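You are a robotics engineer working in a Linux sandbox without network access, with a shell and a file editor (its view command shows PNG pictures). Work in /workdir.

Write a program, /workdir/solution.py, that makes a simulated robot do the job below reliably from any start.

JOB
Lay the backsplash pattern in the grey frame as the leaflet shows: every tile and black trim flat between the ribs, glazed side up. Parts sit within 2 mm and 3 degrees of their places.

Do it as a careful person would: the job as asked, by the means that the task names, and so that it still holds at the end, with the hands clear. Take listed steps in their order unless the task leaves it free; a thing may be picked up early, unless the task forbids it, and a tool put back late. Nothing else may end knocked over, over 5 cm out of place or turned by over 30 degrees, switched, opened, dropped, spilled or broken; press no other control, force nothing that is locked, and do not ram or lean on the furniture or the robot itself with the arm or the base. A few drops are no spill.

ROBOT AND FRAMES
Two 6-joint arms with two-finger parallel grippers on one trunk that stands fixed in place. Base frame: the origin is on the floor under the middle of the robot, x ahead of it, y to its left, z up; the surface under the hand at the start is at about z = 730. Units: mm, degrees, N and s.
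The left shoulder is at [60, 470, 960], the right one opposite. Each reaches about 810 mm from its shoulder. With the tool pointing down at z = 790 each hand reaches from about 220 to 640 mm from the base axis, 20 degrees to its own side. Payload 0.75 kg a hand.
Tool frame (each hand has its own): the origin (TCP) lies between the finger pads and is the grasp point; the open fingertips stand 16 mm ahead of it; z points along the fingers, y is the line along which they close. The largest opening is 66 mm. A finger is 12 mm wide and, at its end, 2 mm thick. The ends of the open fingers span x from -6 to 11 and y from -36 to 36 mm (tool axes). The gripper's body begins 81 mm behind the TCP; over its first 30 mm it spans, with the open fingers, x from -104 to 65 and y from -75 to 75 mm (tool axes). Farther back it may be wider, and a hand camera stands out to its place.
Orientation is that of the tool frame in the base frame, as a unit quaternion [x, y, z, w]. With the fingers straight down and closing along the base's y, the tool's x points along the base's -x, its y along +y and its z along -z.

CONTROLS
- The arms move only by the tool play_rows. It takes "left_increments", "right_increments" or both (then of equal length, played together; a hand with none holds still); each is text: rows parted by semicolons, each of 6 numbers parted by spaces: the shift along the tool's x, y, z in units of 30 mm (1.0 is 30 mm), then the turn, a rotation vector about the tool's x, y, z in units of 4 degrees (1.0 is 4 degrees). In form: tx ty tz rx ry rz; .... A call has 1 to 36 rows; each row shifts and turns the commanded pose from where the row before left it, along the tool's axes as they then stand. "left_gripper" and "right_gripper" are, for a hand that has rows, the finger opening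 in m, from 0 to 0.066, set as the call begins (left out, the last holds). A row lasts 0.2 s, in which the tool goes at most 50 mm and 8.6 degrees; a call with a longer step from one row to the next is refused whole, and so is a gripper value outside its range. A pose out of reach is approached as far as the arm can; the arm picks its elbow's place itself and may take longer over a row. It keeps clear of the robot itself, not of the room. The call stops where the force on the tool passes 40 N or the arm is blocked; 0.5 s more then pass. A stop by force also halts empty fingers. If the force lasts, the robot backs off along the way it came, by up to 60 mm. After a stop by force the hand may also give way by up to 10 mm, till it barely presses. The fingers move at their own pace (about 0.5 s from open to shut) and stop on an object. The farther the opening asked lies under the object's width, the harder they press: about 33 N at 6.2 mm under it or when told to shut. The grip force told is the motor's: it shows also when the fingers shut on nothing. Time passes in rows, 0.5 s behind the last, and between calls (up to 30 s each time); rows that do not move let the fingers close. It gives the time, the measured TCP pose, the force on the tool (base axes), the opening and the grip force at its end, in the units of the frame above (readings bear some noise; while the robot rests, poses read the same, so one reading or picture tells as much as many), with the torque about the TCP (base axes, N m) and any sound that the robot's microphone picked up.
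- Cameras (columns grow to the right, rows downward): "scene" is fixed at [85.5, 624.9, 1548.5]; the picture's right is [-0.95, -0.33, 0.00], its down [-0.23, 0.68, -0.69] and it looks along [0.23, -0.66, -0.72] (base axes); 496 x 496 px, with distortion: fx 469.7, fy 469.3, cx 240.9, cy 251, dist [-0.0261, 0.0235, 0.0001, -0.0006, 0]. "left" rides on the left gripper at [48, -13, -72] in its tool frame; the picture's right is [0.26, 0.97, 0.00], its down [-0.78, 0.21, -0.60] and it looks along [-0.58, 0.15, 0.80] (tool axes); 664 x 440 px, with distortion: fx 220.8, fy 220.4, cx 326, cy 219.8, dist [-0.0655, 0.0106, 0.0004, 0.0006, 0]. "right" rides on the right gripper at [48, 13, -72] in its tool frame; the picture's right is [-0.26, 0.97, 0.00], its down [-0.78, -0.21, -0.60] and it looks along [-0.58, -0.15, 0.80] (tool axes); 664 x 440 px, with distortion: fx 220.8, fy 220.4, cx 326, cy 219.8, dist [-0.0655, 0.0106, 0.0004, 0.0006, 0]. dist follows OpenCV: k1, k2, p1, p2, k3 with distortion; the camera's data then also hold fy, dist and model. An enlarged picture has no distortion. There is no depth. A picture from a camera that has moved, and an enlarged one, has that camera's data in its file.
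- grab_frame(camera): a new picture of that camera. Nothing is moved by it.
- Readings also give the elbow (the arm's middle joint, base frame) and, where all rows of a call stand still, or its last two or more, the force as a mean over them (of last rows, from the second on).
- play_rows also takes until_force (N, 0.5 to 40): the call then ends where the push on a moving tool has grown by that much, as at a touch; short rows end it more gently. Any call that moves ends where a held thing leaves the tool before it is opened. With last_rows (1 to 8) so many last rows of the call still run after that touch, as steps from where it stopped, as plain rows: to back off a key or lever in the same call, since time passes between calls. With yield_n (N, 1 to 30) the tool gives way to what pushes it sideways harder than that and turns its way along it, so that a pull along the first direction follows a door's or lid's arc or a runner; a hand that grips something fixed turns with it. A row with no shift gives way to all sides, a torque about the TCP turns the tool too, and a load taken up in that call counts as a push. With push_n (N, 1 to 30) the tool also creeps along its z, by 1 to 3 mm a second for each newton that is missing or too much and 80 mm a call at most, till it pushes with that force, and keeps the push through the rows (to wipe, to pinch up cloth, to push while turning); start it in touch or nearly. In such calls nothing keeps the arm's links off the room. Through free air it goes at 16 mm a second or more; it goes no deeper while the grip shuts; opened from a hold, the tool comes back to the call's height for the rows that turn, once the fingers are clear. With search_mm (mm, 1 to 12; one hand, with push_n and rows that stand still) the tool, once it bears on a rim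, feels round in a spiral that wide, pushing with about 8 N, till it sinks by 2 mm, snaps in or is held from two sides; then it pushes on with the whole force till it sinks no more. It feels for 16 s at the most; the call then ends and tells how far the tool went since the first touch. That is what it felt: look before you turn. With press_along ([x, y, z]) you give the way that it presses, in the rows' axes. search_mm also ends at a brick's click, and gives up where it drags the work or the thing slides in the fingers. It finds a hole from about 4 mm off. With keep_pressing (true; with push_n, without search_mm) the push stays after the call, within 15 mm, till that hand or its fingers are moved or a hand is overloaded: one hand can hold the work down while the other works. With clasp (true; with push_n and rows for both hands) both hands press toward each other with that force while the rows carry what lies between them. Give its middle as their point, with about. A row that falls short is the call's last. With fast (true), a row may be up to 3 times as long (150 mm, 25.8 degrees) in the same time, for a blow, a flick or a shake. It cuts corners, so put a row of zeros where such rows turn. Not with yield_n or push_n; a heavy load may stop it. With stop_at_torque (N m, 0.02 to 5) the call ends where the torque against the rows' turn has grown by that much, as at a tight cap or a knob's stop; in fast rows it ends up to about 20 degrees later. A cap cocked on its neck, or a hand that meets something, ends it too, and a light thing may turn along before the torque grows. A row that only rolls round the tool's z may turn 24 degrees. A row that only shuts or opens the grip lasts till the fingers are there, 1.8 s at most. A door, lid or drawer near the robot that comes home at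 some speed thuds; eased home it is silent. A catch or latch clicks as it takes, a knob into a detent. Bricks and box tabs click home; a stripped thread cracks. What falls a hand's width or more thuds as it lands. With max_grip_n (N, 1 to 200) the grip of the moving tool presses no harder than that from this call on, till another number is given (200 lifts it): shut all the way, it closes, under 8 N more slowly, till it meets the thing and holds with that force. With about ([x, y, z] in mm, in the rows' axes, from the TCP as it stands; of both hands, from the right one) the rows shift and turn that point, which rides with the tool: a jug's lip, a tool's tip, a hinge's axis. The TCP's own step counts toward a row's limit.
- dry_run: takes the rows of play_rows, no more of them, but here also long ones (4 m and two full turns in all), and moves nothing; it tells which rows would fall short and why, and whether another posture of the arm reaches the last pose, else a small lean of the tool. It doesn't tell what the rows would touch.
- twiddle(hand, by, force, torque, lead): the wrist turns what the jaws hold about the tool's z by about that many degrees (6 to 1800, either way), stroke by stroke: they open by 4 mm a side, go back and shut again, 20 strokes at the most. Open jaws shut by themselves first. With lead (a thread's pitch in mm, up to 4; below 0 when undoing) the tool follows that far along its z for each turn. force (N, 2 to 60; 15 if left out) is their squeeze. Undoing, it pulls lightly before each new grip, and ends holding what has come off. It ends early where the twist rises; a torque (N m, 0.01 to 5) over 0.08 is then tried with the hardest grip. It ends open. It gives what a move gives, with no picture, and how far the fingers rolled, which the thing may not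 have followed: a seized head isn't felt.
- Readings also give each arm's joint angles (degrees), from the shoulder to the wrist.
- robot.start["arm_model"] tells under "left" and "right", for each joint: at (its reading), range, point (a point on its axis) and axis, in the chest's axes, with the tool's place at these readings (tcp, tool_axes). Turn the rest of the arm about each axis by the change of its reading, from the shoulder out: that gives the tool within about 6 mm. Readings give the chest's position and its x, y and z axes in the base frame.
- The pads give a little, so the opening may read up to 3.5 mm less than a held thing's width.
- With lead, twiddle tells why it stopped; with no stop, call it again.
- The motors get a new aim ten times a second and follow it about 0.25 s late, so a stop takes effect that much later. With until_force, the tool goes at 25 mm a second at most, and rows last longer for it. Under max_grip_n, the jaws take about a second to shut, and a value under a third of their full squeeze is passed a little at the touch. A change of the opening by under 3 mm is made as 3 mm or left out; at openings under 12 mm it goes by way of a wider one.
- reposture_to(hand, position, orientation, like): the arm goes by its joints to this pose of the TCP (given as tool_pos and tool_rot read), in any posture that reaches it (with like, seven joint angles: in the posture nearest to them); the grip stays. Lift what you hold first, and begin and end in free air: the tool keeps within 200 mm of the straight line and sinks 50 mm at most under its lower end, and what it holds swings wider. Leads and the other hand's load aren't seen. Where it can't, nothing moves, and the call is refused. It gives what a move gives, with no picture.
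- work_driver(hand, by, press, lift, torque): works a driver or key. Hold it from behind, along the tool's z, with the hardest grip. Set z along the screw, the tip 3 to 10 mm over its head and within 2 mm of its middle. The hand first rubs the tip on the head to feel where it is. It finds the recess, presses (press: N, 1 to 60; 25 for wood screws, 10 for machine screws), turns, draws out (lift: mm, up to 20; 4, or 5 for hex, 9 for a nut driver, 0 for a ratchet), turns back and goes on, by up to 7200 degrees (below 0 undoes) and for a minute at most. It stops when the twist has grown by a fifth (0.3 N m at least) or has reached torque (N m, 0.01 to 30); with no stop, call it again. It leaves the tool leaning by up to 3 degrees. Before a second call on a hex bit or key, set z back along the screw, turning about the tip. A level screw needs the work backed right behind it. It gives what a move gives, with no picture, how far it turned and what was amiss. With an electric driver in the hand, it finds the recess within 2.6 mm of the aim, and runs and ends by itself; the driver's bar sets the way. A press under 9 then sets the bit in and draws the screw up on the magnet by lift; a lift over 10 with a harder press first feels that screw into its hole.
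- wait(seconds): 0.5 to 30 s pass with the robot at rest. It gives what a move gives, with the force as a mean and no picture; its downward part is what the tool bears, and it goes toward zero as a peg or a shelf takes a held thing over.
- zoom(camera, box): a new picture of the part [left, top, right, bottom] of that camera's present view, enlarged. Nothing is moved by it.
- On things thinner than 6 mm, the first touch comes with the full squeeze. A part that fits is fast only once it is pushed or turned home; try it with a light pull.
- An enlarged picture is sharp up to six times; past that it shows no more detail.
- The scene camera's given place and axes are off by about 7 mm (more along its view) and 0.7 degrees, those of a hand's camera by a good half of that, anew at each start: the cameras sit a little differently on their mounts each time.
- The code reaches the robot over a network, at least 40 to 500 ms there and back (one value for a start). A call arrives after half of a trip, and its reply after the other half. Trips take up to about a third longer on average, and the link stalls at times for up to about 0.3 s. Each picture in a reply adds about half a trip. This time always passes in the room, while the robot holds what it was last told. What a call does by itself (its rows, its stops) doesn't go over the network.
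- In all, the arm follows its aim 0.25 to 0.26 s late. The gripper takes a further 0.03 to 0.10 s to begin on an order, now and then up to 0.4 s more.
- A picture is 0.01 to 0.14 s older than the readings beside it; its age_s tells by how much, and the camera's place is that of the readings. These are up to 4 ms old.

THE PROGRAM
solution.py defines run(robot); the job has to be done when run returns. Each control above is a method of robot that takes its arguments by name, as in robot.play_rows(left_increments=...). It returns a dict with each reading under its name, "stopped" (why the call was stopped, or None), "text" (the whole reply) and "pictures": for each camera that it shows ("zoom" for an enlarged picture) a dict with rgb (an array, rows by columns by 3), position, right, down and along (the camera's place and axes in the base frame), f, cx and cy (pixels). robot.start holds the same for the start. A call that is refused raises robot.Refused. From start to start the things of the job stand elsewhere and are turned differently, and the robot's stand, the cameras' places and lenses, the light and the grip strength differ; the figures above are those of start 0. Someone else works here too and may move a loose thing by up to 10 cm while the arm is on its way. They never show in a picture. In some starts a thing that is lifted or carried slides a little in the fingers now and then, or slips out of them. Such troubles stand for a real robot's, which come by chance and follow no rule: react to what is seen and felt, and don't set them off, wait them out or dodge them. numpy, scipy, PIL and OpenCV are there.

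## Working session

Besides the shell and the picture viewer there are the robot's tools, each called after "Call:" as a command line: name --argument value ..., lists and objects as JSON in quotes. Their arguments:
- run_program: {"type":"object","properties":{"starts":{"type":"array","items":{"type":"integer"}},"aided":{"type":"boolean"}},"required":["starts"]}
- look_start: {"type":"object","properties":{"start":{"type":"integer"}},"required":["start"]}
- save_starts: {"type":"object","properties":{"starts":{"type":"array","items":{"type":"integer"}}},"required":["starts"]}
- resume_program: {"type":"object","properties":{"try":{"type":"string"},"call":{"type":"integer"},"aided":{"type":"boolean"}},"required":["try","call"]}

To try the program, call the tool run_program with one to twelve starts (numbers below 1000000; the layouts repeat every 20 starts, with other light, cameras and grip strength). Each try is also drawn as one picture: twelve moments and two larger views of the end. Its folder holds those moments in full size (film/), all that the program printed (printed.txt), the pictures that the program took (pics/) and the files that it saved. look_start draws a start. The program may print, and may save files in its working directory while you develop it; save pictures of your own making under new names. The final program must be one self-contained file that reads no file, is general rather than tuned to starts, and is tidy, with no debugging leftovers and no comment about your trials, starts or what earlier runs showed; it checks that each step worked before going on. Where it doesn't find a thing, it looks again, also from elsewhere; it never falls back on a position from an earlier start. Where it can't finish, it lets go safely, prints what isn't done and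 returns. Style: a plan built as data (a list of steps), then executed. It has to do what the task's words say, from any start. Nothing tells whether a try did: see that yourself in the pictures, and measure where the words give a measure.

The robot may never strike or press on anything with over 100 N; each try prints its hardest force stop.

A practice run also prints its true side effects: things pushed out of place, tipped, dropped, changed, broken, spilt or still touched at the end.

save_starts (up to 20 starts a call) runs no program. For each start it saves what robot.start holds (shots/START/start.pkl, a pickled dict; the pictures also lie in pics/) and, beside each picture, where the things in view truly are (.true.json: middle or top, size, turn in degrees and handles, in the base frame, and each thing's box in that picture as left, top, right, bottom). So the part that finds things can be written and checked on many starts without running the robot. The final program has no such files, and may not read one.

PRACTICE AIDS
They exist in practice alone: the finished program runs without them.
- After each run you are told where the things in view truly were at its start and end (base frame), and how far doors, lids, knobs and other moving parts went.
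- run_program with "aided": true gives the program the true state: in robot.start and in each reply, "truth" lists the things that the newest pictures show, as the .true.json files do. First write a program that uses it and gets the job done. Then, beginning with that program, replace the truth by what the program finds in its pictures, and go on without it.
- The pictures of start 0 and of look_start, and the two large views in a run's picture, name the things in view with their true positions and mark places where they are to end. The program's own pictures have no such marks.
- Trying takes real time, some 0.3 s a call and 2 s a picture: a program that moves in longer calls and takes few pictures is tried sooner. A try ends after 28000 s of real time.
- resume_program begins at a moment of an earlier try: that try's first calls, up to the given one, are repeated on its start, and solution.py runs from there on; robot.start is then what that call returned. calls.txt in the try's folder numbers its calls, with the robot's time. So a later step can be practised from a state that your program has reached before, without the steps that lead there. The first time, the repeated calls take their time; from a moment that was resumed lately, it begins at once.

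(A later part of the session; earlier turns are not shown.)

```bash
cd /workdir/dev; cat src/00_head.py src/10_geom.py src/15_job.py src/50_plan.py src/80_run.py
```

```text
"""Lays the leaflet's backsplash pattern in the grey frame, with two arms and their hand cameras.

Units are mm and degrees. Poses are 4 x 4 matrices, in the base frame unless their name says otherwise.
"""
import itertools
from collections import Counter
from contextlib import suppress
from copy import copy
from dataclasses import dataclass, replace
from functools import cached_property

import cv2
import numpy as np
from numpy.linalg import inv, norm
from scipy.linalg import block_diag
from scipy.ndimage import gaussian_filter1d
from scipy.spatial.transform import Rotation


# ---------------------------------------------------------------- geometry

def motion(x=0.0, y=0.0, z=0.0, rx=0.0, ry=0.0, rz=0.0):
    """The pose with this shift and this rotation vector."""
    pose = np.eye(4)
    pose[:3, :3] = cv2.Rodrigues(np.radians([rx, ry, rz]))[0]
    pose[:3, 3] = x, y, z
    return pose


def twist(pose):
    """The shift and the rotation vector of a pose."""
    return np.r_[pose[:3, 3], Rotation.from_matrix(pose[:3, :3]).as_rotvec(degrees=True)]


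def apply(pose, points):
    return np.asarray(points, float) @ pose[:3, :3].T + pose[:3, 3]


def shifted(pose, shift):
    result = pose.copy()
    result[:3, 3] += shift
    return result


def raised(pose, height):
    return shifted(pose, (0, 0, height))


def wrap(angle, period=360):
    return (angle + period / 2) % period - period / 2


def heading(pose):
    return np.degrees(np.arctan2(pose[1, 0], pose[0, 0]))


def tilt(pose):
    return np.degrees(np.arccos(min(1.0, abs(pose[2, 2]))))


def first(items):
    return items[0]


def spread(*deviations):
    """A covariance with these standard deviations."""
    return np.diag(np.square(np.array(deviations, float)))


def box_corners(xs, ys, zs):
    return np.array(list(itertools.product(xs, ys, zs)), float)


def sample_lines(lines, step, margin, fewest=2):
    """Evenly spaced points on line segments, and the segments' directions there."""
    points, directions = [], []
    for start, end in np.array(lines, float):
        length = norm(end - start)
        along = (end - start) / length
        for distance in np.linspace(margin, length - margin, max(fewest, int((length - 2 * margin) / step) + 1)):
            points.append(start + along * distance)
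            directions.append(along)
    return np.array(points), np.array(directions)


def rectangle(length, width, z=0.0):
    """The sides of a centred rectangle, anticlockwise from above."""
    corners = [(sx * length / 2, sy * width / 2, z) for sx, sy in ((1, -1), (1, 1), (-1, 1), (-1, -1))]
    return list(zip(corners, corners[1:] + corners[:1]))


# ---------------------------------------------------------------- the job

BOARD_Z, FLOOR_Z = 742.0, 754.0
# How far the board reaches from the frame's middle: toward the robot, away from it, and to either side.
BOARD_BEHIND, BOARD_AHEAD, BOARD_ASIDE = 260.0, 135.0, 520.0
RIB_HEIGHT, GRID, PLAY = 5.0, 48.0, 1.25
FRAME_SIZE, OUTER_RIBS = (242.0, 338.0), (226.0, 322.0)
SIZES = {"square": (45.0, 45.0, 12.0), "long": (93.0, 45.0, 12.0),
         "short trim": (189.0, 14.0, 20.0), "long trim": (319.0, 14.0, 20.0)}
# For each glaze, and the bare clay under it: the mix of red, green, blue, colourfulness and saturation in which it
# stands out, and the limits that tell it from the others. These are logarithms, against the frame's grey: red over
# blue, green over both, and lightness.
GLAZES = {"blue": ((-0.8, -0.2, 1.0, 0.0, 0), ((-9, -0.38), (-0.3, 0.12), (-9, 9))),
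          "green": ((-0.8, 1.0, -0.2, 0.0, 0), ((-0.6, 0.25), (0.16, 9), (-9, 9))),
          "yellow": ((0.4, 0.6, -1.0, 0.0, 0), ((0.5, 9), (0.16, 9), (-9, 9))),
          "white": ((0.1, 0.2, 0.2, -0.5, 0), ((-0.3, 0.19), (-0.12, 0.12), (0.12, 9))),
          "shaded white": ((0.1, 0.2, 0.2, -0.5, 0), ((-0.3, 0.19), (-0.12, 0.12), (-0.16, 9))),
          "black": ((-0.15, -0.15, -0.1, 0.0, -200), ((-0.4, 0.2), (-0.15, 0.13), (-9, -0.5))),
          "clay": ((2.0, -2.8, 0.7, 0.0, 0), ((0.46, 9), (-0.4, 0.008), (-1.2, 9)))}


@dataclass(frozen=True)
class Place:
    """Where a part belongs: its middle and heading in the frame (x away from the robot, y to its left)."""
    name: str
    colour: str
    shape: str
    x: float
    y: float
    yaw: float = 0.0

    @property
    def kind(self):
        return self.colour, self.shape

    @property
    def pose(self):
        return motion(self.x, self.y, SIZES[self.shape][2], rz=self.yaw)


def tile_place(colour, rows, columns):
    """Rows count from the frame's far side, columns from its left."""
    shape = "square" if len(rows) == len(columns) else "long"
    return Place(f"{colour} {shape} tile at row {rows[0] + 1}, column {columns[0] + 1}", colour, shape,
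                 (1.5 - np.mean(rows)) * GRID, (2.5 - np.mean(columns)) * GRID, 90.0 * (len(columns) - 1))


# The leaflet's steps. Within a step the order leaves every tile one free side for a finger.
LEAFLET = [
    [tile_place(colour, (0,), (column,))
     for column, colour in enumerate(("blue", "white", "blue", "blue", "white", "blue"))],
    [tile_place("green", (1, 2), (2,)), tile_place("white", (1,), (0, 1)), tile_place("yellow", (2,), (1,)),
     tile_place("green", (2, 3), (0,)), tile_place("white", (3,), (1, 2))],
    [tile_place("white", (1,), (3, 4)), tile_place("green", (2, 3), (3,)), tile_place("yellow", (2,), (4,)),
     tile_place("green", (1, 2), (5,)), tile_place("white", (3,), (4, 5))],
    [Place("far trim", "black", "long trim", 104.5, 0.0, 90.0),
     Place("left trim", "black", "short trim", 0.0, 152.5), Place("right trim", "black", "short trim", 0.0, -152.5),
     Place("near trim", "black", "long trim", -104.5, 0.0, 90.0)],
]

PLACES = list(itertools.chain(*LEAFLET))


# ---------------------------------------------------------------- choosing grips

HAND_BULK = np.vstack([box_corners((-100, 65), (-75, 75), (-81, -111)), box_corners((-45, 45), (-95, 95), (-115,)),
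                       box_corners((-50, 50), (-50, 50), (-HAND,))])
HAND_UNDERSIDE = np.vstack([box_corners(np.linspace(-104, 65, 8), (-75, -55, -30, 0, 30, 55, 75), (-81,)),
                            box_corners(np.linspace(-104, 65, 8), (-75, 75), (-98,)),
                            box_corners((-45, -15, 15, 45), (-95, 95), (-115,))])
FINGER_OUTSIDE = np.array([corner + height * np.array(edge) for height in (0, 6, 14)
                           for corner, edge in ((TIP_OUTER, EDGE_OUTER), (TIP_FAR + (0, 1.7, 0), (-0.37, 0.44, -1)))])
FINGER_SHANK = np.vstack([box_corners((-20, 30), (26,), (-55,)),
                          [TIP_OUTER + height * EDGE_OUTER for height in (22, 34, 46, 58)]])
PICK_HOVER, LAY_HOVER, CARRY_CLEARANCE = 32.0, 19.0, 14.0
# A shove starts with the middle of the fingertips this far from the part, and touches it after the run-up.
SHOVE_START, RUN_UP = 12.0, 7.0
LEANS = (0, 8, 16, 22, 27, 31, 35, 38)
# Where one hand holds a fallen trim out to the other: the place, the headings, and how far it is rolled toward upright.
MEETING, MEETING_YAWS, MEETING_ROLL = np.array([380.0, 0.0, 850.0]), (-30, 0, 30), 35
HANDOVER_COST, RETRY_COST = 40.0, 25.0
LINE_OF_SIGHT = np.array([-0.2, 0.0, 0.98])


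def both_fingers(points, opening):
    return np.vstack([on_finger(points, sign, opening) for sign in (1, -1)])


def clear_of_trunk(arm, pose, opening=FULL_OPENING, margin=0.0):
    if min(pose[0, 3], pose[0, 3] - HAND * pose[0, 2]) > BASE_FRONT + 160 + margin:
        return True
    as_read = forward(arm.side, arm.joints_for(pose))
    low = apply(as_read, np.vstack([both_fingers(np.vstack([FINGER_SHANK, FINGER_OUTSIDE]), opening), HAND_UNDERSIDE]))
    return (apply(as_read, HAND_BULK)[:, 0].min() > CHEST_FRONT + margin
            and not np.any((low[:, 0] < BASE_FRONT + margin) & (low[:, 2] < BASE_TOP)))


def viewpoint(arm, target, distance, yaws, slant):
    """A pose within reach from which the camera sees the target in the clear part of its picture, with the hand at
    about one of these yaws and leaning by about the slant. It backs off as far as it must to stay above the parts."""
    bearing = np.degrees(np.arctan2(*(target - shoulder(arm.side))[1::-1]))
    turns = {yaw: wrap(bearing - yaw) for yaw in yaws}
    options = [(abs(lean - slant) + abs(turn) * (0.1 + 0.5 * swing), yaw + swing * turn, lean)
               for yaw, turn in turns.items() for lean in range(-20, 55, 5) for swing in (0, 0.25, 0.5, 0.75, 1)]
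    for _, yaw, lean in sorted(options):
        pose = tool_pose(target, yaw, lean) @ motion(*-camera_mount(arm.side)[:3, 3] - distance * LINE_OF_SIGHT)
        lacking = max(0.0, FLOOR_Z + 45 - apply(pose, [TIP, *HAND_UNDERSIDE])[:, 2].min())
        pose = pose @ motion(*lacking / (pose[2, :3] @ LINE_OF_SIGHT) * LINE_OF_SIGHT)
        if arm.reaches(pose, 4) and clear_of_trunk(arm, pose, margin=30):
            return pose
    return None


@dataclass(frozen=True)
class Grip:
    """Where the fingers come down at a part: the tool's lean along the part and its roll across it, how far off the
    middle and how deep the fingertips are, and their opening."""
    lean: float
    roll: float
    offset: float
    depth: float
    opening: float
    cost: float

    @cached_property
    def tool(self):
        """The tool's pose in the part's."""
        pose = motion(rx=self.roll) @ tool_pose((0, 0, 0), lean=self.lean)
        (x, y, _), lowest = apply(pose, TIP), apply(pose, [TIP_NEAR, TIP_FAR])[:, 2].min()
        return shifted(pose, (self.offset - x, -y, -lowest - self.depth))


def pinches(part, leans, rolls, offsets, depths, rooms):
    """Grips across the part's width, which come down wider than it by the room."""
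    return [Grip(lean, roll, offset, depth, part.size[1] + room,
                 abs(lean) + 2 * abs(roll) + 0.25 * abs(offset) + 400 / depth ** 2 + 5 * (14 - room))
            for lean, roll, offset, depth, room in itertools.product(leans, rolls, offsets, depths, rooms)]


def laying_grips(part):
    """Shallow grips, which keep the fingers above the ribs and the laid tiles."""
    return pinches(part, LEANS, (0,), (0, -30) if part.is_trim else (0,), (6.5 if part.is_trim else 5.0,), (14,))


def fetching_grips(part):
    """Grips for merely moving a part, also one that lies close to the robot or to other parts, or leans on them."""
    offsets = (-25,) if part.fallen else (0, 12, -12) if part.shape == "square" else (0, 25, -25)
    depths = (6.0,) if part.fallen else (11.0, 6.5) if part.is_trim else (8.0, 5.0, 3.5)
    upright = pinches(part, LEANS + (-15, -25) * int(tilt(part.pose) > 12), (0,), offsets, depths, (14, 8))
    if part.is_trim:
        rolls = (10, -10, 15, -15, 20, -20, 26, -26)
        return upright + pinches(part, (0, 16, 27, 35), rolls, offsets[:1], depths[-1:], (8,))
    return upright + pinches(part, (0, 22, 38, 44) * part.stray, (5, -5, 9, -9), offsets, (7.0,), (8,))


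def shoving_grips(part, half_length, sign):
    """The fingertips behind a part that is to go along its x (sign 1) or against it. Behind a tile they are spread,
    unless the hand is rolled. A hand that leans over the part starts farther off."""
    depths = (part.size[2] / 2 + 1,) if part.is_trim else (7.0, 3.5)
    return [Grip(sign * lean, roll, -sign * (half_length + SHOVE_START + max(0, -10 - lean) * depth / 25), depth,
                 0.0 if roll or part.is_trim else 20.0, abs(lean - 20) / 2 + abs(roll) + 400 / depth ** 2)
            for lean in (-30, -20, -10, 0, 10, 20, 30, 38) for roll in (0, 12, -12, 24, -24) for depth in depths]


@dataclass
class Entry:
    """How a part enters its place: tipped, one corner first, and then drawn toward that corner of the ribs."""
    seat: np.ndarray
    toward: np.ndarray
    roll: float
    pitch: float
    slack: np.ndarray

    @property
    def direction(self):
        """Toward which corner of the frame the part is drawn."""
        return tuple(np.round(self.seat[:2, :2] @ self.toward))

    def corner(self, part):
        return part.size * (*self.toward / 2, -1)

    def pose(self, part, gap):
        """The part's pose in the frame with its low corner this far from home: along, across and above."""
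        corner = self.corner(part)
        return (self.seat @ motion(*corner + np.multiply(gap, (*-self.toward, 1)), -self.toward[1] * self.roll,
                                   self.toward[0] * self.pitch) @ motion(*-corner))


def by_glaze(fallen):
    """The pose of a fallen trim's glazed face in that of its upper face."""
    _, width, height = SIZES["long trim"]
    return motion(0, fallen * height / 2, -width / 2, rx=-90 * fallen)


@dataclass
class Step:
    """What one arm does with a part, which is turned so against its grip: lay it by an entry, put it down at a pose,
    stand it up with the other arm's step, shove it by a distance, or clear it away from another part."""
    cost: float
    arm: Arm
    part: Part
    grip: Grip
    turn: float
    action: str = None
    target: object = None


def cheapest(steps, count=None):
    return sorted((step for step in steps if step.cost < np.inf), key=lambda step: step.cost)[:count]


@dataclass
class Planner:
    """Chooses arms and grips that are within reach and clear of everything, for the parts as they lie."""
    arms: list
    frame: np.ndarray
    board: np.ndarray
    parts: list
    failures: Counter

    def others(self, part):
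        return [other for other in self.parts if other is not part]

    def headroom(self, points):
        """How far the lowest of these points is above the board and the ribs."""
        return (points[:, 2] - np.where(over_frame(self.frame, points), self.frame[2, 3] + RIB_HEIGHT, BOARD_Z)).min()

    def covers(self, part, place):
        """Whether a loose part lies over this place."""
        spots = Part(place.colour, place.shape, None).grid(-2)
        return not part.place and part.spans(apply(self.frame @ place.pose, spots)).any()

    def strain(self, arm, part, pose, grip, laying=False):
        """How awkward the grip is with the part at this pose; infinite if it is out of reach or not clear."""
        tool = pose @ grip.tool
        joints = arm.joints_for(tool)
        if not (within_limits(joints, 1) and arm.reaches(raised(tool, PICK_HOVER), 0.5)
                and clear_of_trunk(arm, tool, grip.opening)):
            return np.inf
        body = apply(tool, HAND_UNDERSIDE)
        tips = [both_fingers(FINGER_OUTSIDE, width) for width in (min(part.size[1], grip.opening), grip.opening)]
        if self.headroom(body) < 8 or self.headroom(apply(tool, np.vstack(tips))) < (-4 if laying else 1):
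            return np.inf
        fingers = apply(tool, np.vstack([both_fingers(FINGER_SHANK, part.size[1]), *([] if laying else tips)]))
        lowest = body[:, 2].min()
        for other in self.others(part):
            near = norm(other.pose[:2, 3] - tool[:2, 3]) < other.size[0] / 2 + 90
            low = lowest < other.pose[2, 3] + 25
            if near and other.contains(fingers, 1).any() or low and other.contains(body, 6).any():
< truncated lines 341-393 >
...best)
        return sorted((way for way in ways if way[0] < np.inf), key=lambda way: way[0] + way[1].cost)

    def lays(self, arm, part, pose, ways):
        """The steps that take the part from this pose into its place."""
        return cheapest(replace(step, cost=step.cost + cost + norm((pose - self.frame)[:2, 3]) / 100,
                                action="lay", target=entry)
                        for cost, grip, entry in ways for step in self.takes(arm, part, pose, [grip]))

    def rests_on_board(self, part, shifts=(40, 30, 20, 60, 90)):
        """Free poses on the board for the part: a little farther out, or beside the frame, the nearest first."""
        spots = [motion(part.pose[0, 3] + shift, part.pose[1, 3], rz=heading(part.pose)) for shift in shifts]
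        spots += sorted((self.board @ motion(x, sign * y) for x in (-45, -110, 20) for y in range(205, 390, 35)
                         for sign in (1, -1) if part.is_trim or not shifts),
                        key=lambda spot: norm((spot - part.pose)[:2, 3]))
        for spot in spots:
            pose = raised(spot, BOARD_Z + part.size[2] - spot[2, 3])
            surroundings = apply(pose, part.grid(8))
            if (on_board(self.board, surroundings, margin=35).all() and not over_frame(self.frame, surroundings).any()
                    and not any(other.spans(surroundings).any() for other in self.others(part))):
                yield 0, pose

    def rests(self, part, arms):
        """Poses in which the part stands firm and level on the ribs and the laid tiles. Each comes with a cost, for
        how much of its outline would not show against tiles of its own colour."""
        others = self.others(part)
        support = np.vstack([apply(self.frame, RIB_POINTS), *(apply(other.pose, other.grid(-3)) for other in others)])
        obstacles = [other for other in others if other.is_trim or not other.place]
        size, surroundings = part.size, part.grid(12)
        rim = sample_lines(rectangle(*size[:2] + 12), 8.0, 0.0)[0]
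        yaws, step = ((0, 90), 24) if part.is_trim else (range(0, 90 if part.shape == "square" else 180, 15), 12)
        spots = [self.frame @ motion(x, y, rz=yaw)
                 for x in range(-72, 73, step) for y in range(-120, 121, step) for yaw in yaws]
        for spot in sorted(spots, key=lambda spot: max(norm(spot[:2, 3] - shoulder(arm.side)[:2]) for arm in arms)):
            below = apply(inv(spot), support)
            margins = (np.abs(below[:, :2]) - size[:2] / 2).max(1)
            height = below[margins < 12, 2].max(initial=0.0)
            firm = below[(margins < -1) & (below[:, 2] > height - 2), :2].astype(np.float32)
            if len(firm) < 3 or cv2.pointPolygonTest(cv2.convexHull(firm), (0.0, 0.0), True) < min(8, size[1] / 5):
                continue
            blended = sum(other.spans(apply(spot, rim)).mean() for other in others if other.colour == part.colour)
            if (blended < 0.4 and on_board(self.board, apply(spot, rim)).all()
                    and not any(other.spans(apply(spot, surroundings)).any() for other in obstacles)):
                yield 80 * blended, raised(spot, height + size[2])

    def handovers(self, fetches, taker, ways):
        """Steps that fetch a part and put it down, farther out on the board or on the frame, for the taker to lay."""
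        giver, part, best = fetches[0].arm, fetches[0].part, []
        rests = itertools.chain(self.rests_on_board(part), self.rests(part, (giver, taker)))
        for count, (rest_cost, rest) in enumerate(rests):
            if count > (60 if best else 300):
                break
            for lay, fetch in itertools.product(self.lays(taker, part, rest, ways)[:1], fetches):
                swing = abs(wrap(heading(rest) - heading(part.pose), 180)) * part.is_trim
                cost = HANDOVER_COST + rest_cost + fetch.cost + lay.cost + swing / 4
                if not (best and best[0].cost < cost + 5):
                    best = cheapest(best + [
                        replace(fetch, cost=cost + put.cost, action="put_down", target=rest @ motion(rz=put.turn))
                        for put in self.takes(giver, part, rest, [replace(fetch.grip, roll=0, cost=0)])], 1)
        return best

    def set_asides(self, fetch):
        """The step, if there is one, that goes on from a fetch to put the part down on a free spot beside the frame."""
        part = fetch.part
        puts = (replace(fetch, cost=fetch.cost + put.cost, action="put_down", target=rest @ motion(rz=put.turn))
                for _, rest in self.rests_on_board(part, ()) if not part.spans(rest[:3, 3], 25)
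                for put in self.takes(fetch.arm, part, rest, [replace(fetch.grip, roll=0)]))
        return list(itertools.islice(puts, 1))

    def stand_ups(self, part, place):
        """Steps that hold a fallen trim out to the other hand, which takes it by its sides and puts it down."""
        standing, steps = replace(part, fallen=0), []
        then = replace(self, parts=[*self.others(part), standing])
        grips = {turn: pinches(standing, (0, 16 * away), (0,), (-30 * away,), (9.0,), (14,))
                 for turn, away in ((0, -1), (180, 1))}
        for giver, taker in itertools.permutations(self.arms):
            offers, sign = [], SIDES[giver.side]
            for fetch, yaw, turn in itertools.product(self.fetches(giver, part), MEETING_YAWS, grips):
                fallen = -part.fallen if fetch.turn else part.fallen
                meeting = motion(*MEETING, rz=yaw) @ motion(rx=-sign * MEETING_ROLL) @ motion(rz=180 * (fallen == sign))
                cost = fetch.cost + self.strain(giver, part, meeting, replace(fetch.grip, roll=0))
                takes = then.takes(taker, standing, meeting @ by_glaze(fallen), grips[turn], [turn])
                offers += [replace(fetch, cost=cost + take.cost, target=(meeting, take)) for take in takes]
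            for offer in cheapest(offers, 1):
                meeting, take = offer.target
                puts = [put for layer in self.arms
                        for put in then.handovers([take], layer, then.ways_in(layer, standing, place)[:3])]
                steps += [replace(offer, cost=offer.cost + put.cost, action="stand_up", target=(meeting, put))
                          for put in puts or then.set_asides(replace(take, cost=take.cost + 3 * HANDOVER_COST))]
        return steps

    def shoves(self, part, way, distance):
        """Steps that shove the part this far, at this angle to its length."""
        steps = []
        for arm, sign in itertools.product(self.arms, (1, -1)):
            turn = (way + 90 - 90 * sign) % 360
            grips = shoving_grips(part, part.size[way // 90 % 2] / 2, sign)
            goal = part.pose @ motion(rz=turn) @ motion(sign * (RUN_UP + distance))
            steps += [replace(step, cost=step.cost + self.strain(arm, part, goal, step.grip, laying=True),
                              action="shove", target=sign * distance)
                      for step in self.takes(arm, part, part.pose, grips, [turn])]
        return cheapest(steps)

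    def shoves_home(self, part, place):
        """Steps for a part that is nearly in its place: a shove from the side on which it rides on a rib. Once
        its other side is down between the ribs, it is pushed until it stops."""
        offsets = part.offsets_from(self.frame @ place.pose)
        if part.fallen or np.any(np.abs(offsets) > ((150, 4, 12) if part.is_trim else (9, 9, 9))):
            return []
        options = []
        for way in (0, 180) if part.is_trim else (0, 90, 180, 270):
            ahead = motion(rz=way)[:3, 0]
            leading = part.corners()[::2] @ ahead > 0
            distance = -(offsets @ ahead).mean()
            options.append((distance + offsets[~leading, 2].mean() - offsets[leading, 2].mean(), way,
                            distance + (PLAY + 3 if offsets[leading, 2].min() < 3 else 1)))
        return self.shoves(part, *max(options)[1:])

    def shoves_clear(self, part):
        """Steps that shove a part, which no grip fits, away from what hems it in, or along it and past its end."""
        if any(self.fetches(arm, part) for arm in self.arms):
            return []
        grips = fetching_grips(part)
        longest = max(50.0, 0.6 * part.size[0])
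        lengthwise = (0.38 * part.size[0], longest) if part.is_trim else (80, 120, 170, 230)
        shifts = [*itertools.product((15, 30, 50), (0, 90, 180, 270)), *itertools.product(lengthwise, (0, 180))]
        for easy_or_all, (distance, way) in itertools.product((grips[:12], grips), shifts):
            goal = part.pose @ motion(*distance * motion(rz=way)[:3, 0])
            if not over_frame(self.frame, apply(goal, part.grid())).any():
                goal = motion(*goal[:2, 3], BOARD_Z + part.size[2], rz=heading(goal))
            if (not any(other.contains(apply(goal, part.grid(-2, -4))).any() for other in self.others(part))
                    and self.headroom(apply(goal, part.grid(-2, -part.size[2]))) > -RIB_HEIGHT - 3
                    and any(self.takes(arm, part, goal, easy_or_all) for arm in self.arms)):
                steps = self.shoves(part, way, min(distance, longest) + 2)
                if steps:
                    return steps
        return []

    def clears(self, part):
        """Steps that take away a loose part on which this one leans, or which hems it in."""
        spots, steps = apply(part.pose, part.grid()), []
        for other, arm in itertools.product(self.others(part), self.arms):
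            closeness = not other.place and other.spans(spots, 2).mean() + other.spans(spots, 12).mean()
            for fetch in self.fetches(arm, other)[:4] if closeness else ():
                steps += [replace(put, cost=put.cost - 100 * closeness, action="clear_away", target=(put.target, part))
                          for put in self.set_asides(fetch)]
        return cheapest(steps)

    def steps(self, parts, place):
        """Steps that bring one of these parts nearer to this place, the cheapest first."""
        upright = [part for part in parts if not part.fallen]
        if not upright:
            return cheapest(step for part in parts for step in self.stand_ups(part, place))
        ways = {arm: self.ways_in(arm, upright[0], place) for arm in self.arms}
        steps = [step for arm in self.arms for part in upright for step in self.lays(arm, part, part.pose, ways[arm])]
        for giver in self.arms:
            takers = [arm for arm in self.arms if ways[arm] and all(
                HANDOVER_COST + ways[arm][0][0] + ways[arm][0][1].cost + 10 < step.cost for step in steps)]
            nearest = sorted(upright, key=lambda part: abs(norm(part.pose[:3, 3] - shoulder(giver.side)) - 450))
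            fetches = takers and next(filter(None, (self.fetches(giver, part) for part in nearest)), None)
            for taker in takers if fetches else ():
                steps += self.handovers(fetches, taker, ways[taker][:3])
        return cheapest(steps)

    def next_step(self, place):
        """The best step toward filling a place, or None. A stray part comes first, as it may be in the way."""
        loose = [part for part in self.parts if part.kind == place.kind and not part.place]
        loose = [part for part in loose if self.covers(part, place)] or loose
        loose = [part for part in loose if not any(other.contains(apply(part.pose, part.grid(-4, 6))).any()
                                                   for other in self.others(part))] or loose
        strays = [part for part in loose if part.stray]
        choices = [*((self.shoves_home, part, place) for part in strays if self.failures["shove"] < 3),
                   (self.steps, strays, place), *itertools.product((self.shoves_clear, self.clears), strays),
                   (self.steps, loose, place), *itertools.product((self.shoves_clear, self.clears), loose)]
        return next((step for options, *arguments in choices for step in options(*arguments)), None)


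# ---------------------------------------------------------------- the plan

def fill(cell, place):
    """Brings a part to this place, and starts afresh from whatever goes wrong on the way."""
    failures, trouble = Counter(), "it does not lie flat"
    while not cell.is_filled(place):
        failures["rounds"] += 1
        if failures["rounds"] > 16:
            raise Failure(trouble)
        step = Planner(list(cell.arms.values()), cell.frame, cell.board, cell.parts, failures).next_step(place)
        if step is None:
            failures["plan"] += 1
            if failures["plan"] > 2:
                raise Failure(f"no part for the {place.name} is within reach")
            cell.look_for(*(part for part in cell.parts if part.kind == place.kind and not part.place))
            continue
        g = step.grip; say("STEP", place.name, step.action, step.arm.side, f"{g.lean}/{g.roll}/{g.offset}/{g.depth}", "call", cell.robot.n, (step.target.toward, step.target.roll, round(heading(step.target.seat)), step.target.slack[0]) if step.action == "lay" else step.target if step.action == "shove" else "")  # DEV
        hand = Hand(cell, step, place, failures)
        try:
            hand.work()
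        except (Failure, cell.robot.Refused) as failure:
            trouble = str(failure)
            print(f"{place.name}: {trouble}")
            hand.let_go()
            cell.look_for(step.part)


def fill_outward(cell, places):
    """Fills a row from the robot's midline outward, so that the places hardest to reach have no neighbours yet."""
    for place in sorted(places, key=lambda place: abs((cell.frame @ place.pose)[1, 3])):
        fill(cell, place)


def check_pattern(cell):
    """Looks at every laid part once more, and lays again any that is out of its place."""
    for place in PLACES:
        part = next(part for part in cell.parts if part.place == place)
        try:
            if cell.check_seat(part, place, None if part.is_trim else cell.look_at(part.pose[:3, 3], 140)):
                continue
        except Failure:
            cell.look_for(part)
        fill(cell, place)


PLAN = [("find the frame", Cell.calibrate, ()),
        ("find the parts", Cell.survey, ()),
        ("lay the far row of tiles", fill_outward, (LEAFLET[0],)),
        *((f"lay the {place.name}", fill, (place,)) for place in itertools.chain(*LEAFLET[1:])),
        ("check the pattern", check_pattern, ())]


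def run(robot):
    cell = Cell(robot)
    for number, (name, action, arguments) in enumerate(PLAN):
        try:
            action(cell, *arguments)
            checkpoint(cell, number)  # DEV
        except (Failure, robot.Refused) as failure:
            print(f"Could not {name}: {failure}. Not done: {', '.join(step[0] for step in PLAN[number:])}.")
            break
    for arm in cell.arms.values():
        arm.travel(parking(arm.side))
```

```bash
cd /workdir/dev; cat src/20_arm.py src/40_world.py src/45_parts.py
```

```text
# ---------------------------------------------------------------- the arms

SIDES = {"left": 1, "right": -1}
ELBOW_OFFSET, UPPER_ARM, FOREARM, HAND = 59.55, 300.0, 300.0, 199.7
# The wrist stays this near to the shoulder, since a straight elbow may flip over.
STRETCH = 600.0
DOWN = np.diag([-1.0, 1.0, -1.0, 1.0])
FULL_OPENING = 66.0
# The middle between the fingertips, in the tool frame, and the height at which it crosses the board when empty.
TIP, TRAVEL_Z = np.array([2.9, 0.0, 17.3]), 815.0
# The robot keeps its hands in front of its chest, and their low parts in front of its base.
CHEST_FRONT, BASE_FRONT, BASE_TOP = 125.0, 183.0, 840.0
# How far the command leads each joint (friction and sag), turning backward and forward.
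JOINT_LEAD = np.array([[-0.1, -2.1, -0.65, -0.12, -0.25, -0.05], [0.1, -0.4, -0.05, 0.0, 0.1, 0.2]])


def shoulder(side):
    return np.array([60.0, 470.0 * SIDES[side], 960.0])


def forward(side, joints):
    """The tool's pose at these joint angles."""
    waist, lift, elbow, roll, bend, spin = joints
    return (motion(*shoulder(side), rz=waist) @ motion(ry=lift) @ motion(ELBOW_OFFSET, 0, UPPER_ARM, ry=elbow)
            @ motion(z=FOREARM, rz=roll) @ motion(ry=bend) @ motion(rz=spin) @ motion(z=HAND))


def inverse(side, pose):
    """The joint angles for a tool pose; out of reach they give a stretched arm."""
    wrist = pose[:3, 3] - HAND * pose[:3, 2] - shoulder(side)
    upper, crank = np.hypot(ELBOW_OFFSET, UPPER_ARM), np.arctan2(ELBOW_OFFSET, UPPER_ARM)
    fold = np.arccos(np.clip((wrist @ wrist - upper ** 2 - FOREARM ** 2) / (2 * upper * FOREARM), -1, 1))
    lift = (np.arctan2(norm(wrist[:2]), wrist[2]) - crank
            - np.arctan2(FOREARM * np.sin(fold), upper + FOREARM * np.cos(fold)))
    waist, lift, elbow = np.degrees([np.arctan2(wrist[1], wrist[0]), lift, crank + fold])
    rest = (motion(rz=waist) @ motion(ry=lift + elbow))[:3, :3].T @ pose[:3, :3]
    return np.r_[waist, lift, elbow, np.degrees([np.arctan2(rest[1, 2], rest[0, 2]), np.arccos(min(1.0, rest[2, 2])),
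                                                 np.arctan2(rest[2, 1], -rest[2, 0])])]


def wrist_room(joints):
    """How many degrees the wrist is bent beyond the straight line where it would flip over."""
    roll, bend = np.radians(joints[3]), joints[4]
    return bend * (np.cos(roll) + 0.7 * abs(np.sin(roll))) - 12


def within_limits(joints, margin):
    _, lift, elbow, _, bend, spin = joints
    return (lift < 68 - margin and 30 + 2 * margin < elbow < 165 and bend < 122 - margin and abs(spin) < 165
            and wrist_room(joints) > 0)


def tool_pose(position, yaw=0.0, lean=0.0):
    """The tool pointing down, turned by yaw, with the wrist leaning toward the camera's side."""
    return motion(*position, rz=yaw) @ DOWN @ motion(ry=-lean)


def parking(side):
    return tool_pose((340, 440 * SIDES[side], 930))


def reading(reply, side):
    pose = motion(*reply[side + "_tool_pos"])
    pose[:3, :3] = Rotation.from_quat(reply[side + "_tool_rot"]).as_matrix()
    return pose


class Arm:
    """One arm. It takes true poses and allows for the joints' offsets, sag and friction."""

    def __init__(self, robot, side):
        self.robot, self.side = robot, side
        self.offsets = np.zeros(6)
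        self.mount_error = np.zeros(6)
        self.grey = None
        self.leads = JOINT_LEAD.copy()
        self.turning = np.zeros(6, int)
        self.command, self.adrift = reading(robot.start, side), True
        self.read(robot.start)

    def read(self, reply):
        self.joints = inverse(self.side, reading(reply, self.side))
        self.opening = reply[self.side + "_opening"]

    @property
    def pose(self):
        return forward(self.side, self.joints + self.offsets)

    @property
    def lead(self):
        return inverse(self.side, self.command) - self.joints

    def joints_for(self, pose):
        """The joint readings for a true pose, or for one drawn toward the shoulder if the arm would overstretch."""
        x, y, z = pose[:3, 3] - HAND * pose[:3, 2] - shoulder(self.side)
        excess = max(0.0, 1 - np.sqrt(max(STRETCH ** 2 - z ** 2, 1.0)) / np.hypot(x, y))
        return inverse(self.side, shifted(pose, (-excess * x, -excess * y, 0))) - self.offsets

    def reaches(self, pose, margin=0.0):
        return within_limits(self.joints_for(pose), margin)

    def line(self, start, goal, step):
        """Poses on a straight line. The hand turns the way that keeps its wrist off the stop, and does not flip it."""
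        def chart(pose):
            axis = np.cross(pose[:3, 2], (0, 0, 1))
            lean = axis / max(norm(axis), 1e-9) * tilt(pose)
            yaw, bearing = heading(motion(0, 0, 0, *-lean) @ pose @ DOWN), inverse(self.side, pose)[0]
            return np.r_[pose[:3, 3], bearing + wrap(yaw - bearing), apply(motion(rz=-yaw), lean)[:2]]

        begin, end = chart(start), chart(goal)
        count = int(max(norm((end - begin)[:3]) / step, norm((end - begin)[3:]) / 6.5)) + 1
        poses = [motion(*point[:3], rz=point[3]) @ motion(rx=point[4], ry=point[5]) @ DOWN
                 for point in np.linspace(begin, end, count + 1)[1:]]
        for pose in poses[:-1]:
            upright = -min(0.0, wrist_room(self.joints_for(pose)))
            sideways = motion(rz=inverse(self.side, pose)[0])[:3, 1]
            pose[:3, :3] = motion(0, 0, 0, *sideways * upright)[:3, :3] @ pose[:3, :3]
            pose[2, 3] += 0.7 * upright
        return poses

    def play(self, commands, opening=None, **options):
        """Sends the command through these poses (as the motors read them); returns why it stopped, if it did.
        After a stop or a row out of reach the robot sets the command anew, and it is no longer known exactly."""
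        rows = []
        for command in commands:
            whole = twist(inv(self.command) @ command)
            count = int(max(norm(whole[:3]) / 48, norm(whole[3:]) / 8.4)) + 1
            for left in range(count, 0, -1):
                step = twist(inv(self.command) @ command) / left
                self.command = self.command @ motion(*step)
                rows.append(" ".join(f"{value:.5f}" for value in step / (30, 30, 30, 4, 4, 4)))
        if opening is not None:
            options[self.side + "_gripper"] = float(np.clip(opening, 0, FULL_OPENING)) / 1000
        for done in range(0, len(rows), 36):
            options[self.side + "_increments"] = ";".join(rows[done:done + 36])
            reply = self.robot.play_rows(**options)
            self.read(reply)
            if reply["stopped"] or "out of reach" in reply["text"]:
                self.command, self.adrift = reading(reply, self.side), True
                return reply["stopped"]
        return None

    def move(self, *waypoints, step=32.0, learn=0.15, **options):
        """Moves through true poses. In free air it also learns, at this rate, how far each joint trails."""
        start, joints, lead, commands = self.pose, self.joints, self.lead, []
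        for goal in waypoints:
            for pose in self.line(start, goal, step):
                change = self.joints_for(pose) - joints
                moving = np.abs(change) > 0.03
                self.turning = np.where(moving, change > 0, self.turning)
                lead = np.where(moving, self.leads[self.turning, range(6)], lead)
                joints = np.where(moving, joints + change, joints)
                commands.append(forward(self.side, joints + lead))
            start = goal
        driven = np.abs(joints - self.joints) > 0.25
        stopped = self.play(commands, **options)
        if learn and not self.adrift:
            lesson = driven * np.clip(self.lead - self.leads[self.turning, range(6)], -0.8, 0.8)
            self.leads += 0.15 * lesson
            self.leads[self.turning, range(6)] += learn * lesson
        return stopped

    def travel(self, goal, height=TRAVEL_Z, load=(TIP,), farthest=np.inf, **options):
        """Goes up, across and down, with a pause at the corners, which the trailing arm would cut. On the way across,
        the load (points in the tool frame) stays above the height, and its low parts stay between the robot's base
        and the farthest x."""
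        def lifted(pose):
            pose = raised(pose, max(0.0, height - apply(pose, load)[:, 2].min()))
            xs = [x for x, _, z in apply(pose, load) if z < BASE_TOP] or [BASE_FRONT]
            return shifted(pose, (np.clip(0, BASE_FRONT - min(xs), farthest - max(xs)), 0, 0))

        start, end = lifted(self.pose), lifted(goal)
        if self.adrift:
            self.regain(start)
        across = map(lifted, self.line(start, end, 40))
        stopped = self.move(start, start, start, *across, end, end, goal, step=45, **options)
        if self.adrift and not stopped:
            self.regain(end)
            stopped = self.move(end, goal)
        return stopped

    def regain(self, pose):
        """Makes the command known again, in the free air above this pose."""
        self.move(raised(pose, 25))
        with suppress(self.robot.Refused):
            self.reposture(raised(pose, 25))

    def settle(self, goal, tolerance, tries=6):
        """Comes down on the goal until the fingertips are within the tolerance (level, vertical, angle) of it."""
        aim = goal
        for attempt in range(tries):
            if attempt:
                self.move(raised(aim, 8), step=6, learn=0.3)
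            if self.move(aim, step=6, learn=0.35) or self.adrift or self.is_at(goal, tolerance):
                return
            aim = raised(aim, np.clip(0.3 * (apply(goal, TIP) - apply(self.pose, TIP))[2], -0.6, 1.0))

    def is_at(self, goal, tolerance):
        miss = apply(goal, TIP) - apply(self.pose, TIP)
        angle = norm(twist(inv(self.pose) @ goal)[3:])
        return bool(np.all(np.array([norm(miss[:2]), abs(miss[2]), angle]) <= tolerance))

    def reposture(self, goal):
        """Goes to a pose by the joints, after which the command is known exactly."""
        joints = self.joints_for(goal) + self.leads.mean(0)
        command = forward(self.side, joints)
        self.read(self.robot.reposture_to(
            hand=self.side, position=command[:3, 3].tolist(),
            orientation=Rotation.from_matrix(command[:3, :3]).as_quat().tolist(),
            like=np.insert(joints * ((-1, 1, 1, -1, 1, -1) if self.side == "left" else 1), 2, 0).tolist()))
        self.command, self.adrift = command, False

    def grip(self, opening):
        self.play([self.command], opening)

    def back_off(self):
        """Lets go of what the other hand holds too."""
        self.grip(44)
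        self.move(self.pose @ motion(z=-60), step=12, learn=0)

    def relax(self):
        """Stops pressing on whatever the hand touches."""
        self.play([forward(self.side, self.joints + self.leads.mean(0))])


# ---------------------------------------------------------------- the frame and the parts

def rib_lines():
    """The ribs' crests in the frame, in pieces one grid step long, and the four outer ribs."""
    pieces = set()
    for place in itertools.chain(*LEAFLET[:3]):
        length, width, _ = SIZES[place.shape]
        for start, end in rectangle(length + 3, width + 3):
            ends = apply(place.pose, np.linspace(start, end, 1 + round(norm(np.subtract(end, start)) / GRID)))
            ends = [(round(x), round(y), RIB_HEIGHT) for x, y, _ in ends]
            pieces.update(tuple(sorted(pair)) for pair in zip(ends, ends[1:]))
    return sorted(pieces) + rectangle(*OUTER_RIBS, RIB_HEIGHT)


RIB_POINTS, RIB_DIRECTIONS = sample_lines(rib_lines(), 4.0, 3.0)


def over_frame(frame, points):
    return np.all(np.abs(apply(inv(frame), points)[..., :2]) < np.divide(FRAME_SIZE, 2), axis=-1)



def on_board(board, points, margin=0.0):
    """Whether points lie over the board, whose pose is that of the frame at first. Beyond its far end stands the
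    leaflet, with tiles pictured on it. The margin keeps away from the other three edges."""
    ahead, aside = np.moveaxis((points - board[:3, 3])[..., :2], -1, 0)
    return (margin - BOARD_BEHIND < ahead) & (ahead < BOARD_AHEAD) & (np.abs(aside) < BOARD_ASIDE - 3 * margin)




@dataclass(eq=False)
class Part:
    """A tile or trim. Its pose has the origin in the middle of the upper face and x along the long side. A trim that
    has fallen over has its glaze toward y (fallen is 1) or away from it (-1). A stray part has left the spot where
    it lay at first. A laid part has a place, and a seat: its pose in the frame."""
    colour: str
    shape: str
    pose: np.ndarray
    fallen: int = 0
    stray: bool = False
    place: Place = None
    seat: np.ndarray = None

    @property
    def kind(self):
        return self.colour, self.shape

    @property
    def face(self):
        return "clay" if self.fallen else self.colour

    @property
    def size(self):
        length, width, height = SIZES[self.shape]
        return np.array((length, height, width) if self.fallen else (length, width, height))

    @property
    def is_trim(self):
        return "trim" in self.shape

    @property
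    def turns(self):
        """The turns after which it has the same outline."""
        return (0, 90, 180, 270) if self.shape == "square" else (0, 180)

    @property
    def view_yaws(self):
        """The hand's yaws for a picture of all of it: a trim lies across the picture."""
        return [wrap(heading(self.pose) + turn) for turn in (90, -90)] if self.is_trim else [0]

    def contains(self, points, grow=0.0):
        inside = apply(inv(self.pose), points) + (0, 0, self.size[2] / 2)
        return np.all(np.abs(inside) < self.size / 2 + grow, axis=-1)

    def spans(self, points, grow=0.0):
        """Which of the points lie above or below it."""
        return np.all(np.abs(apply(inv(self.pose), points)[..., :2]) < self.size[:2] / 2 + grow, axis=-1)

    def blocks(self, eye, points):
        """Which of the points it hides from the eye."""
        start, ends = (apply(inv(self.pose), p) + (0, 0, self.size[2] / 2) for p in (eye, points))
        half = self.size / 2 + (2.0, 2.0, 0.3)
        crossings = (np.array([-half, half])[:, None] - start) / (ends - start + 1e-9)
        return crossings.min(0).max(1) < np.minimum(crossings.max(0).min(1), 1.0)

    def corners(self, grow=0.0):
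        length, width = self.size[:2] / 2 + grow
        return box_corners((-length, length), (-width, width), (0, -self.size[2]))

    def grid(self, grow=0.0, z=0.0):
        """Points all over its upper face, or a level parallel to it."""
        return box_corners(*(np.linspace(-half, half, int(half / 4) + 2) for half in self.size[:2] / 2 + grow), (z,))

    def solid(self, view, grow=2.0):
        """Its corners in the camera's frame."""
        return apply(view.from_base @ self.pose, self.corners(grow))

    def nearest_turn(self, pose):
        """That turn of the pose which is nearest to its own."""
        turned = (pose @ motion(rz=turn) for turn in self.turns)
        return min(turned, key=lambda pose: abs(heading(inv(pose) @ self.pose)))

    def offsets_from(self, pose):
        """How far its upper corners lie from where they would at that pose: along, across and in height."""
        corners = self.corners()[::2]
        return apply(inv(self.nearest_turn(pose)) @ self.pose, corners) - corners


GLAZE_DEPTH, GLAZE_RADIUS, GLAZE_INSET, CLAY_INSET = 2.7, 1.5, 0.1, 0.8
# Lightnesses at which black glaze may part from the shadows beside it.
SHADOW_LEVELS = (-0.7, -0.9)


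def outline(part, eye):
    """Points on the outline of the rounded glaze, or of a fallen trim's clay, as seen from this point, and the
    outline's directions."""
    points, directions = sample_lines(rectangle(*part.size[:2]), 3.0 if part.is_trim else 2.0, 2.5, 14)
    outward, up = np.cross(directions, (0, 0, 1)), np.array([0.0, 0.0, 1.0])
    facing = (((eye - points) * outward).sum(1) > 0)[:, None]
    if part.fallen:
        glazed = outward[:, 1:2] * part.fallen > 0.5
        return points - np.where(glazed, GLAZE_DEPTH * outward, facing * part.size[2] * up), directions
    centres = points - GLAZE_RADIUS * (outward + up)
    across = np.cross(directions, eye - centres)
    across /= norm(across, axis=1)[:, None]
    return np.where(facing, points - GLAZE_DEPTH * up - GLAZE_INSET * outward,
                    centres + GLAZE_RADIUS * across), directions


def glaze_response(profiles):
    """A drop in contrast with the glaze just inside it and, preferably, none outside."""
    contrast, likeness = np.moveaxis(profiles, -1, 0)
    inside = np.max([np.roll(likeness, k, axis=1) for k in (3, 4, 5, 6)], 0)
    outside = np.min([np.roll(likeness, -k, axis=1) for k in (3, 4, 5, 6)], 0)
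    return -gaussian_filter1d(contrast, 1.6, axis=1, order=1) * inside * (1 - 0.5 * outside)


def visible_edges(part, eye):
    """The part's edges as seen from this point: for each colour that they bound, points and directions. White glaze
    fades into the shade on a tile's side, and black into the shadow at a trim's ends: there the clay is taken."""
    points, directions = outline(part, eye)
    (length, width, height), side = part.size, int(np.sign(eye[1]))
    if part.face == "white":
        facing = (np.cross(directions, (0, 0, 1)) * (eye - points)).sum(1) > 0.003 * eye @ eye
        return [("shaded white" if part.place else "white", points[~facing], directions[~facing]),
                ("clay", points[facing], -directions[facing])]
    if part.face != "black" or abs(eye[1]) < 0.27 * eye[2] + width / 2:
        return [(part.face, points, directions)]
    levels = -GLAZE_DEPTH, RIB_HEIGHT - height
    ends = [[(end * (length / 2 - CLAY_INSET), side * width / 2, z) for z in levels[::end * side]]
            for end in (1, -1) if end * eye[0] < length / 2]
    lengthwise = np.abs(directions[:, 0]) > 0.5
    return [("black", points[lengthwise], directions[lengthwise]), ("clay", *sample_lines(ends, 0.7, 2.0))]


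def part_edges(view, part, pose, hidden, others=(), into=np.eye(4)):
    """The edges of a part at about this pose in the camera, as those of a model in which it has the pose into."""
    camera = inv(view.from_base)
    for colour, points, directions in visible_edges(part, inv(pose)[:3, 3]):
        in_base, shown = apply(camera @ pose, points), np.ones(len(points), bool)
        for other in others:
            if other is not part:
                shown &= ~other.blocks(camera[:3, 3], in_base)
        yield Edges(apply(into, points[shown]), directions[shown] @ into[:3, :3].T, view.glaze(colour),
                    glaze_response, hidden)


def fit_part(view, part, pose, prior, others):
    """The part's pose in the camera, from a guess with this covariance. Against others of its colour it has no edge,
    except where it lies on them and shows its side."""
    alike, eye = [other for other in others if other.face == part.face], inv(pose)[:3, 3]
    beside = [other for other in alike if other.pose[2, 3] > part.pose[2, 3] - 6]
    plain = cv2.erode(np.uint8(view.glaze(part.face)[..., 1] > 0.5), np.ones((7, 7), np.uint8)) > 0
    behind, near = (view.covered([other.solid(view, 0.0) for other in group], margin=1) for group in (alike, beside))
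    hidden = behind & plain | near | view.covered()
    points, directions = (values[::2] for values in outline(part, eye))
    outward = np.cross(directions, eye - points) * 2.5 / view.focal
    glaze = (view.glaze(part.face)[..., 1] - 0.5) * ~hidden
    rim = np.vstack([points - outward, points + outward]), np.repeat([1.0, -0.8], len(points))
    stages = [(width, [(blurred(glaze, blur), *rim)]) for width, blur in ((1, 5), (0.5, 3), (0.25, 2), (0.1, 1.5))]
    fits = []
    for start, first_reaches in ((pose, (5, 4)), (search(view, pose, prior, stages, count=400), (10, 6))):
        for reaches in (first_reaches, (4, 3, 2)):
            edges = list(part_edges(view, part, start, hidden, others))
            fit = fit_edges(view, start, prior, edges, reaches, pose, swell=0.7 if part.is_trim else 0.01)
            start = fit.pose
        fits.append(fit)
    return max(fits, key=lambda fit: fit.agreeing)


def likeness_along(view, part, pose, colour, y, z=0.0):
    """How like this colour the picture is along a line that runs the length of the part."""
    line = np.linspace((-0.45 * part.size[0], y, z), (0.45 * part.size[0], y, z), 30)
    return view.at(view.glaze(colour)[..., 1], view.project(apply(pose, line))).mean()


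def locate(view, part, doubt, others, from_base):
    """Corrects a part's pose by a picture, and finds out on which side a fallen trim has its glaze. Returns the
    fit, or None if the part is not there."""
    options = []
    for side in (1, -1) if part.fallen else (0,):
        fit = fit_part(view, replace(part, fallen=side), from_base @ part.pose, doubt, others)
        glaze = likeness_along(view, part, fit.pose, part.colour, side * (part.size[1] - GLAZE_DEPTH) / 2)
        options.append((fit.support + 2 * glaze, fit, side, glaze))
    _, fit, side, glaze = max(options, key=first)
    say("locate", part.shape, [(round(a, 2), f.agreeing, f.visible, s) for a, f, s, _ in options], twist(inv(from_base @ part.pose) @ fit.pose))  # DEV
    if fit.support < 0.6 or fit.agreeing < 25 or glaze < 0.2 and norm(fit.pose[:3, 3]) < 230:
        return None
    part.pose, part.fallen = inv(from_base) @ fit.pose, side
    return fit


def bed(part, frame, others):
    """Puts a guessed part level on what lies under it. Returns the doubt about that pose."""
    spots = apply(part.pose, part.grid(-2))
    on_frame = frame[2, 3] + RIB_HEIGHT * (np.arange(len(spots)) % 2)
    levels = np.where(over_frame(frame, spots), on_frame, BOARD_Z)
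    for other in others:
        levels = np.where(other.spans(spots, 1.5), np.maximum(levels, other.pose[2, 3]), levels)
    span = np.ptp(levels)
    part.pose = motion(*part.pose[:2, 3], levels.max() - span / 3 + part.size[2], rz=heading(part.pose))
    pitch, roll = 0.15 + 0.6 * np.degrees(span / part.size[:2])
    return spread(25 if part.is_trim and part.stray else 5, 5, 0.5 + span / 3, 0.1 if part.is_trim else roll, pitch, 4)


def guesses(view, blank, frame, board, known):
    """Parts like the blank that could explain patches of its colour in this picture which no known part does. All
    parts show clay, but only on their sides. A tile that lies on its own colour gives itself away by its side, which
    is a blemish on the tiles under it."""
    camera, (length, width, _) = inv(view.from_base), blank.size
    fringe = cv2.dilate(view.covered().astype(np.uint8), np.ones((5, 5), np.uint8)) > 0
    alike = [part for part in known if blank.face in (part.face, "clay")]
    faces = view.covered([part.solid(view, 2.5 if blank.fallen else -3.0)[::2]
                          for part in alike if part.place and not part.is_trim], margin=0)
    explained = view.covered([part.solid(view) for part in alike]) & ~(faces & (blank.face == "clay"))
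    like = view.glaze(blank.face)[..., 1] > 0.5
    patches, blemishes = opened(like & ~explained, 3), opened(faces & ~like & ~fringe & (not blank.is_trim), 2)
    scores = np.where(patches, 1.0, np.where(explained & (like | blank.is_trim), 0.0, -1.0))
    masks = [opened(patches & (view.hues[..., 2] < level), 3) for level in SHADOW_LEVELS if blank.face == "black"]
    for pixels in itertools.chain(*map(contours, [patches | blemishes, *masks])):
        rays = np.c_[(pixels - view.centre) / view.focal, np.ones(len(pixels))] @ camera[:3, :3].T
        cut_off = view.at(fringe, pixels).any() and not (blank.stray and blank.is_trim)
        if len(pixels) < 30 or cut_off or rays[:, 2].max() > -0.4:
            continue
        part = replace(blank, pose=motion(z=FLOOR_Z))
        for _ in range(2):
            rim = (camera[:2, 3] + rays[:, :2] * (part.pose[2, 3] - camera[2, 3]) / rays[:, 2:]).astype(np.float32)
            middle, sides, yaw = cv2.minAreaRect(rim)
            part.pose = motion(*middle, part.pose[2, 3], rz=yaw + 90 * (sides[0] < sides[1]))
            bed(part, frame, known)
        share = cv2.contourArea(rim) / (length * width)
        least, most = (0.2, 2.0 if blank.fallen else 1.4) if blank.is_trim else (0.03, 1.4)
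        if (not least < share < most or max(sides) > 1.15 * np.hypot(length, width)
                or not (on_board(board, part.pose[:3, 3]) or over_frame(frame, part.pose[:3, 3]))):
            continue
        if share < 0.8 or max(sides) < 0.92 * length:
            flanks = sample_lines(rectangle(length, width, -6.0), 3.0, 1.0)[0]
            stages = [(narrow, [(blurred(scores, 0.5 + 2 * narrow), part.grid(-2), 1.0),
                                (blurred(blemishes, 0.5 + 3 * narrow), flanks, 1.0)]) for narrow in (1, 0.4, 0.15)]
            along, across, turn = (length / 4, width / 4, 2) if part.is_trim else (20, 20, 50)
            doubt = spread(along, across, 0.1, 0.1, 0.1, turn)
            part.pose = camera @ search(view, view.from_base @ part.pose, doubt, stages)
        yield part


def has_its_length(view, part, pose):
    """Whether a long trim shows more of its face than a short one has, or a short one is seen to end at both ends."""
    def seen(start, end, like):
        pixels = view.project(apply(pose, np.linspace((start, 0, 0), (end, 0, 0), 60)))
        return np.mean(((view.at(view.glaze(part.face)[..., 1], pixels) > 0.5) == like) & ~view.at(hidden, pixels))

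    half, hidden = part.size[0] / 2, view.covered()
    if part.shape == "long trim":
        return seen(-half, half, True) > 0.68
    return min(seen(end * (half + 10), end * (half + 55), False) for end in (1, -1)) > 0.3


def is_new(view, part, fit, frame, known):
    """Whether the fit shows a part that is not known yet. The frame's shaded rim, or the glaze of a trim that lies on
    its side, can pass for an upright trim: a true one has clay on its near side and none beyond it."""
    near, half_width = np.sign(inv(fit.pose)[1, 3]), part.size[1] / 2
    clay_beyond, clay_below = (likeness_along(view, part, fit.pose, "clay", *spot)
                               for spot in ((-near * (half_width + 6), 0), (near * half_width, -10)))
    underside = apply(part.pose, part.grid(-2, -part.size[2]))
    by_the_rim = part.stray and over_frame(frame, apply(part.pose, part.grid(15))).any()
    return (fit.support > 0.78 and fit.agreeing > 0.35 * len(outline(part, np.ones(3))[0])
            and np.mean(over_frame(frame, underside) & (underside[:, 2] < FLOOR_Z - 7)) < 0.1
            and not any(other.spans(apply(part.pose, part.grid()), 3).mean() > 0.75
                        for other in known if other.colour == part.colour)
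            and (not part.is_trim or has_its_length(view, part, fit.pose))
            and not (part.face == "black" and (clay_beyond > 0.5 or by_the_rim and clay_below < 0.3)))
```

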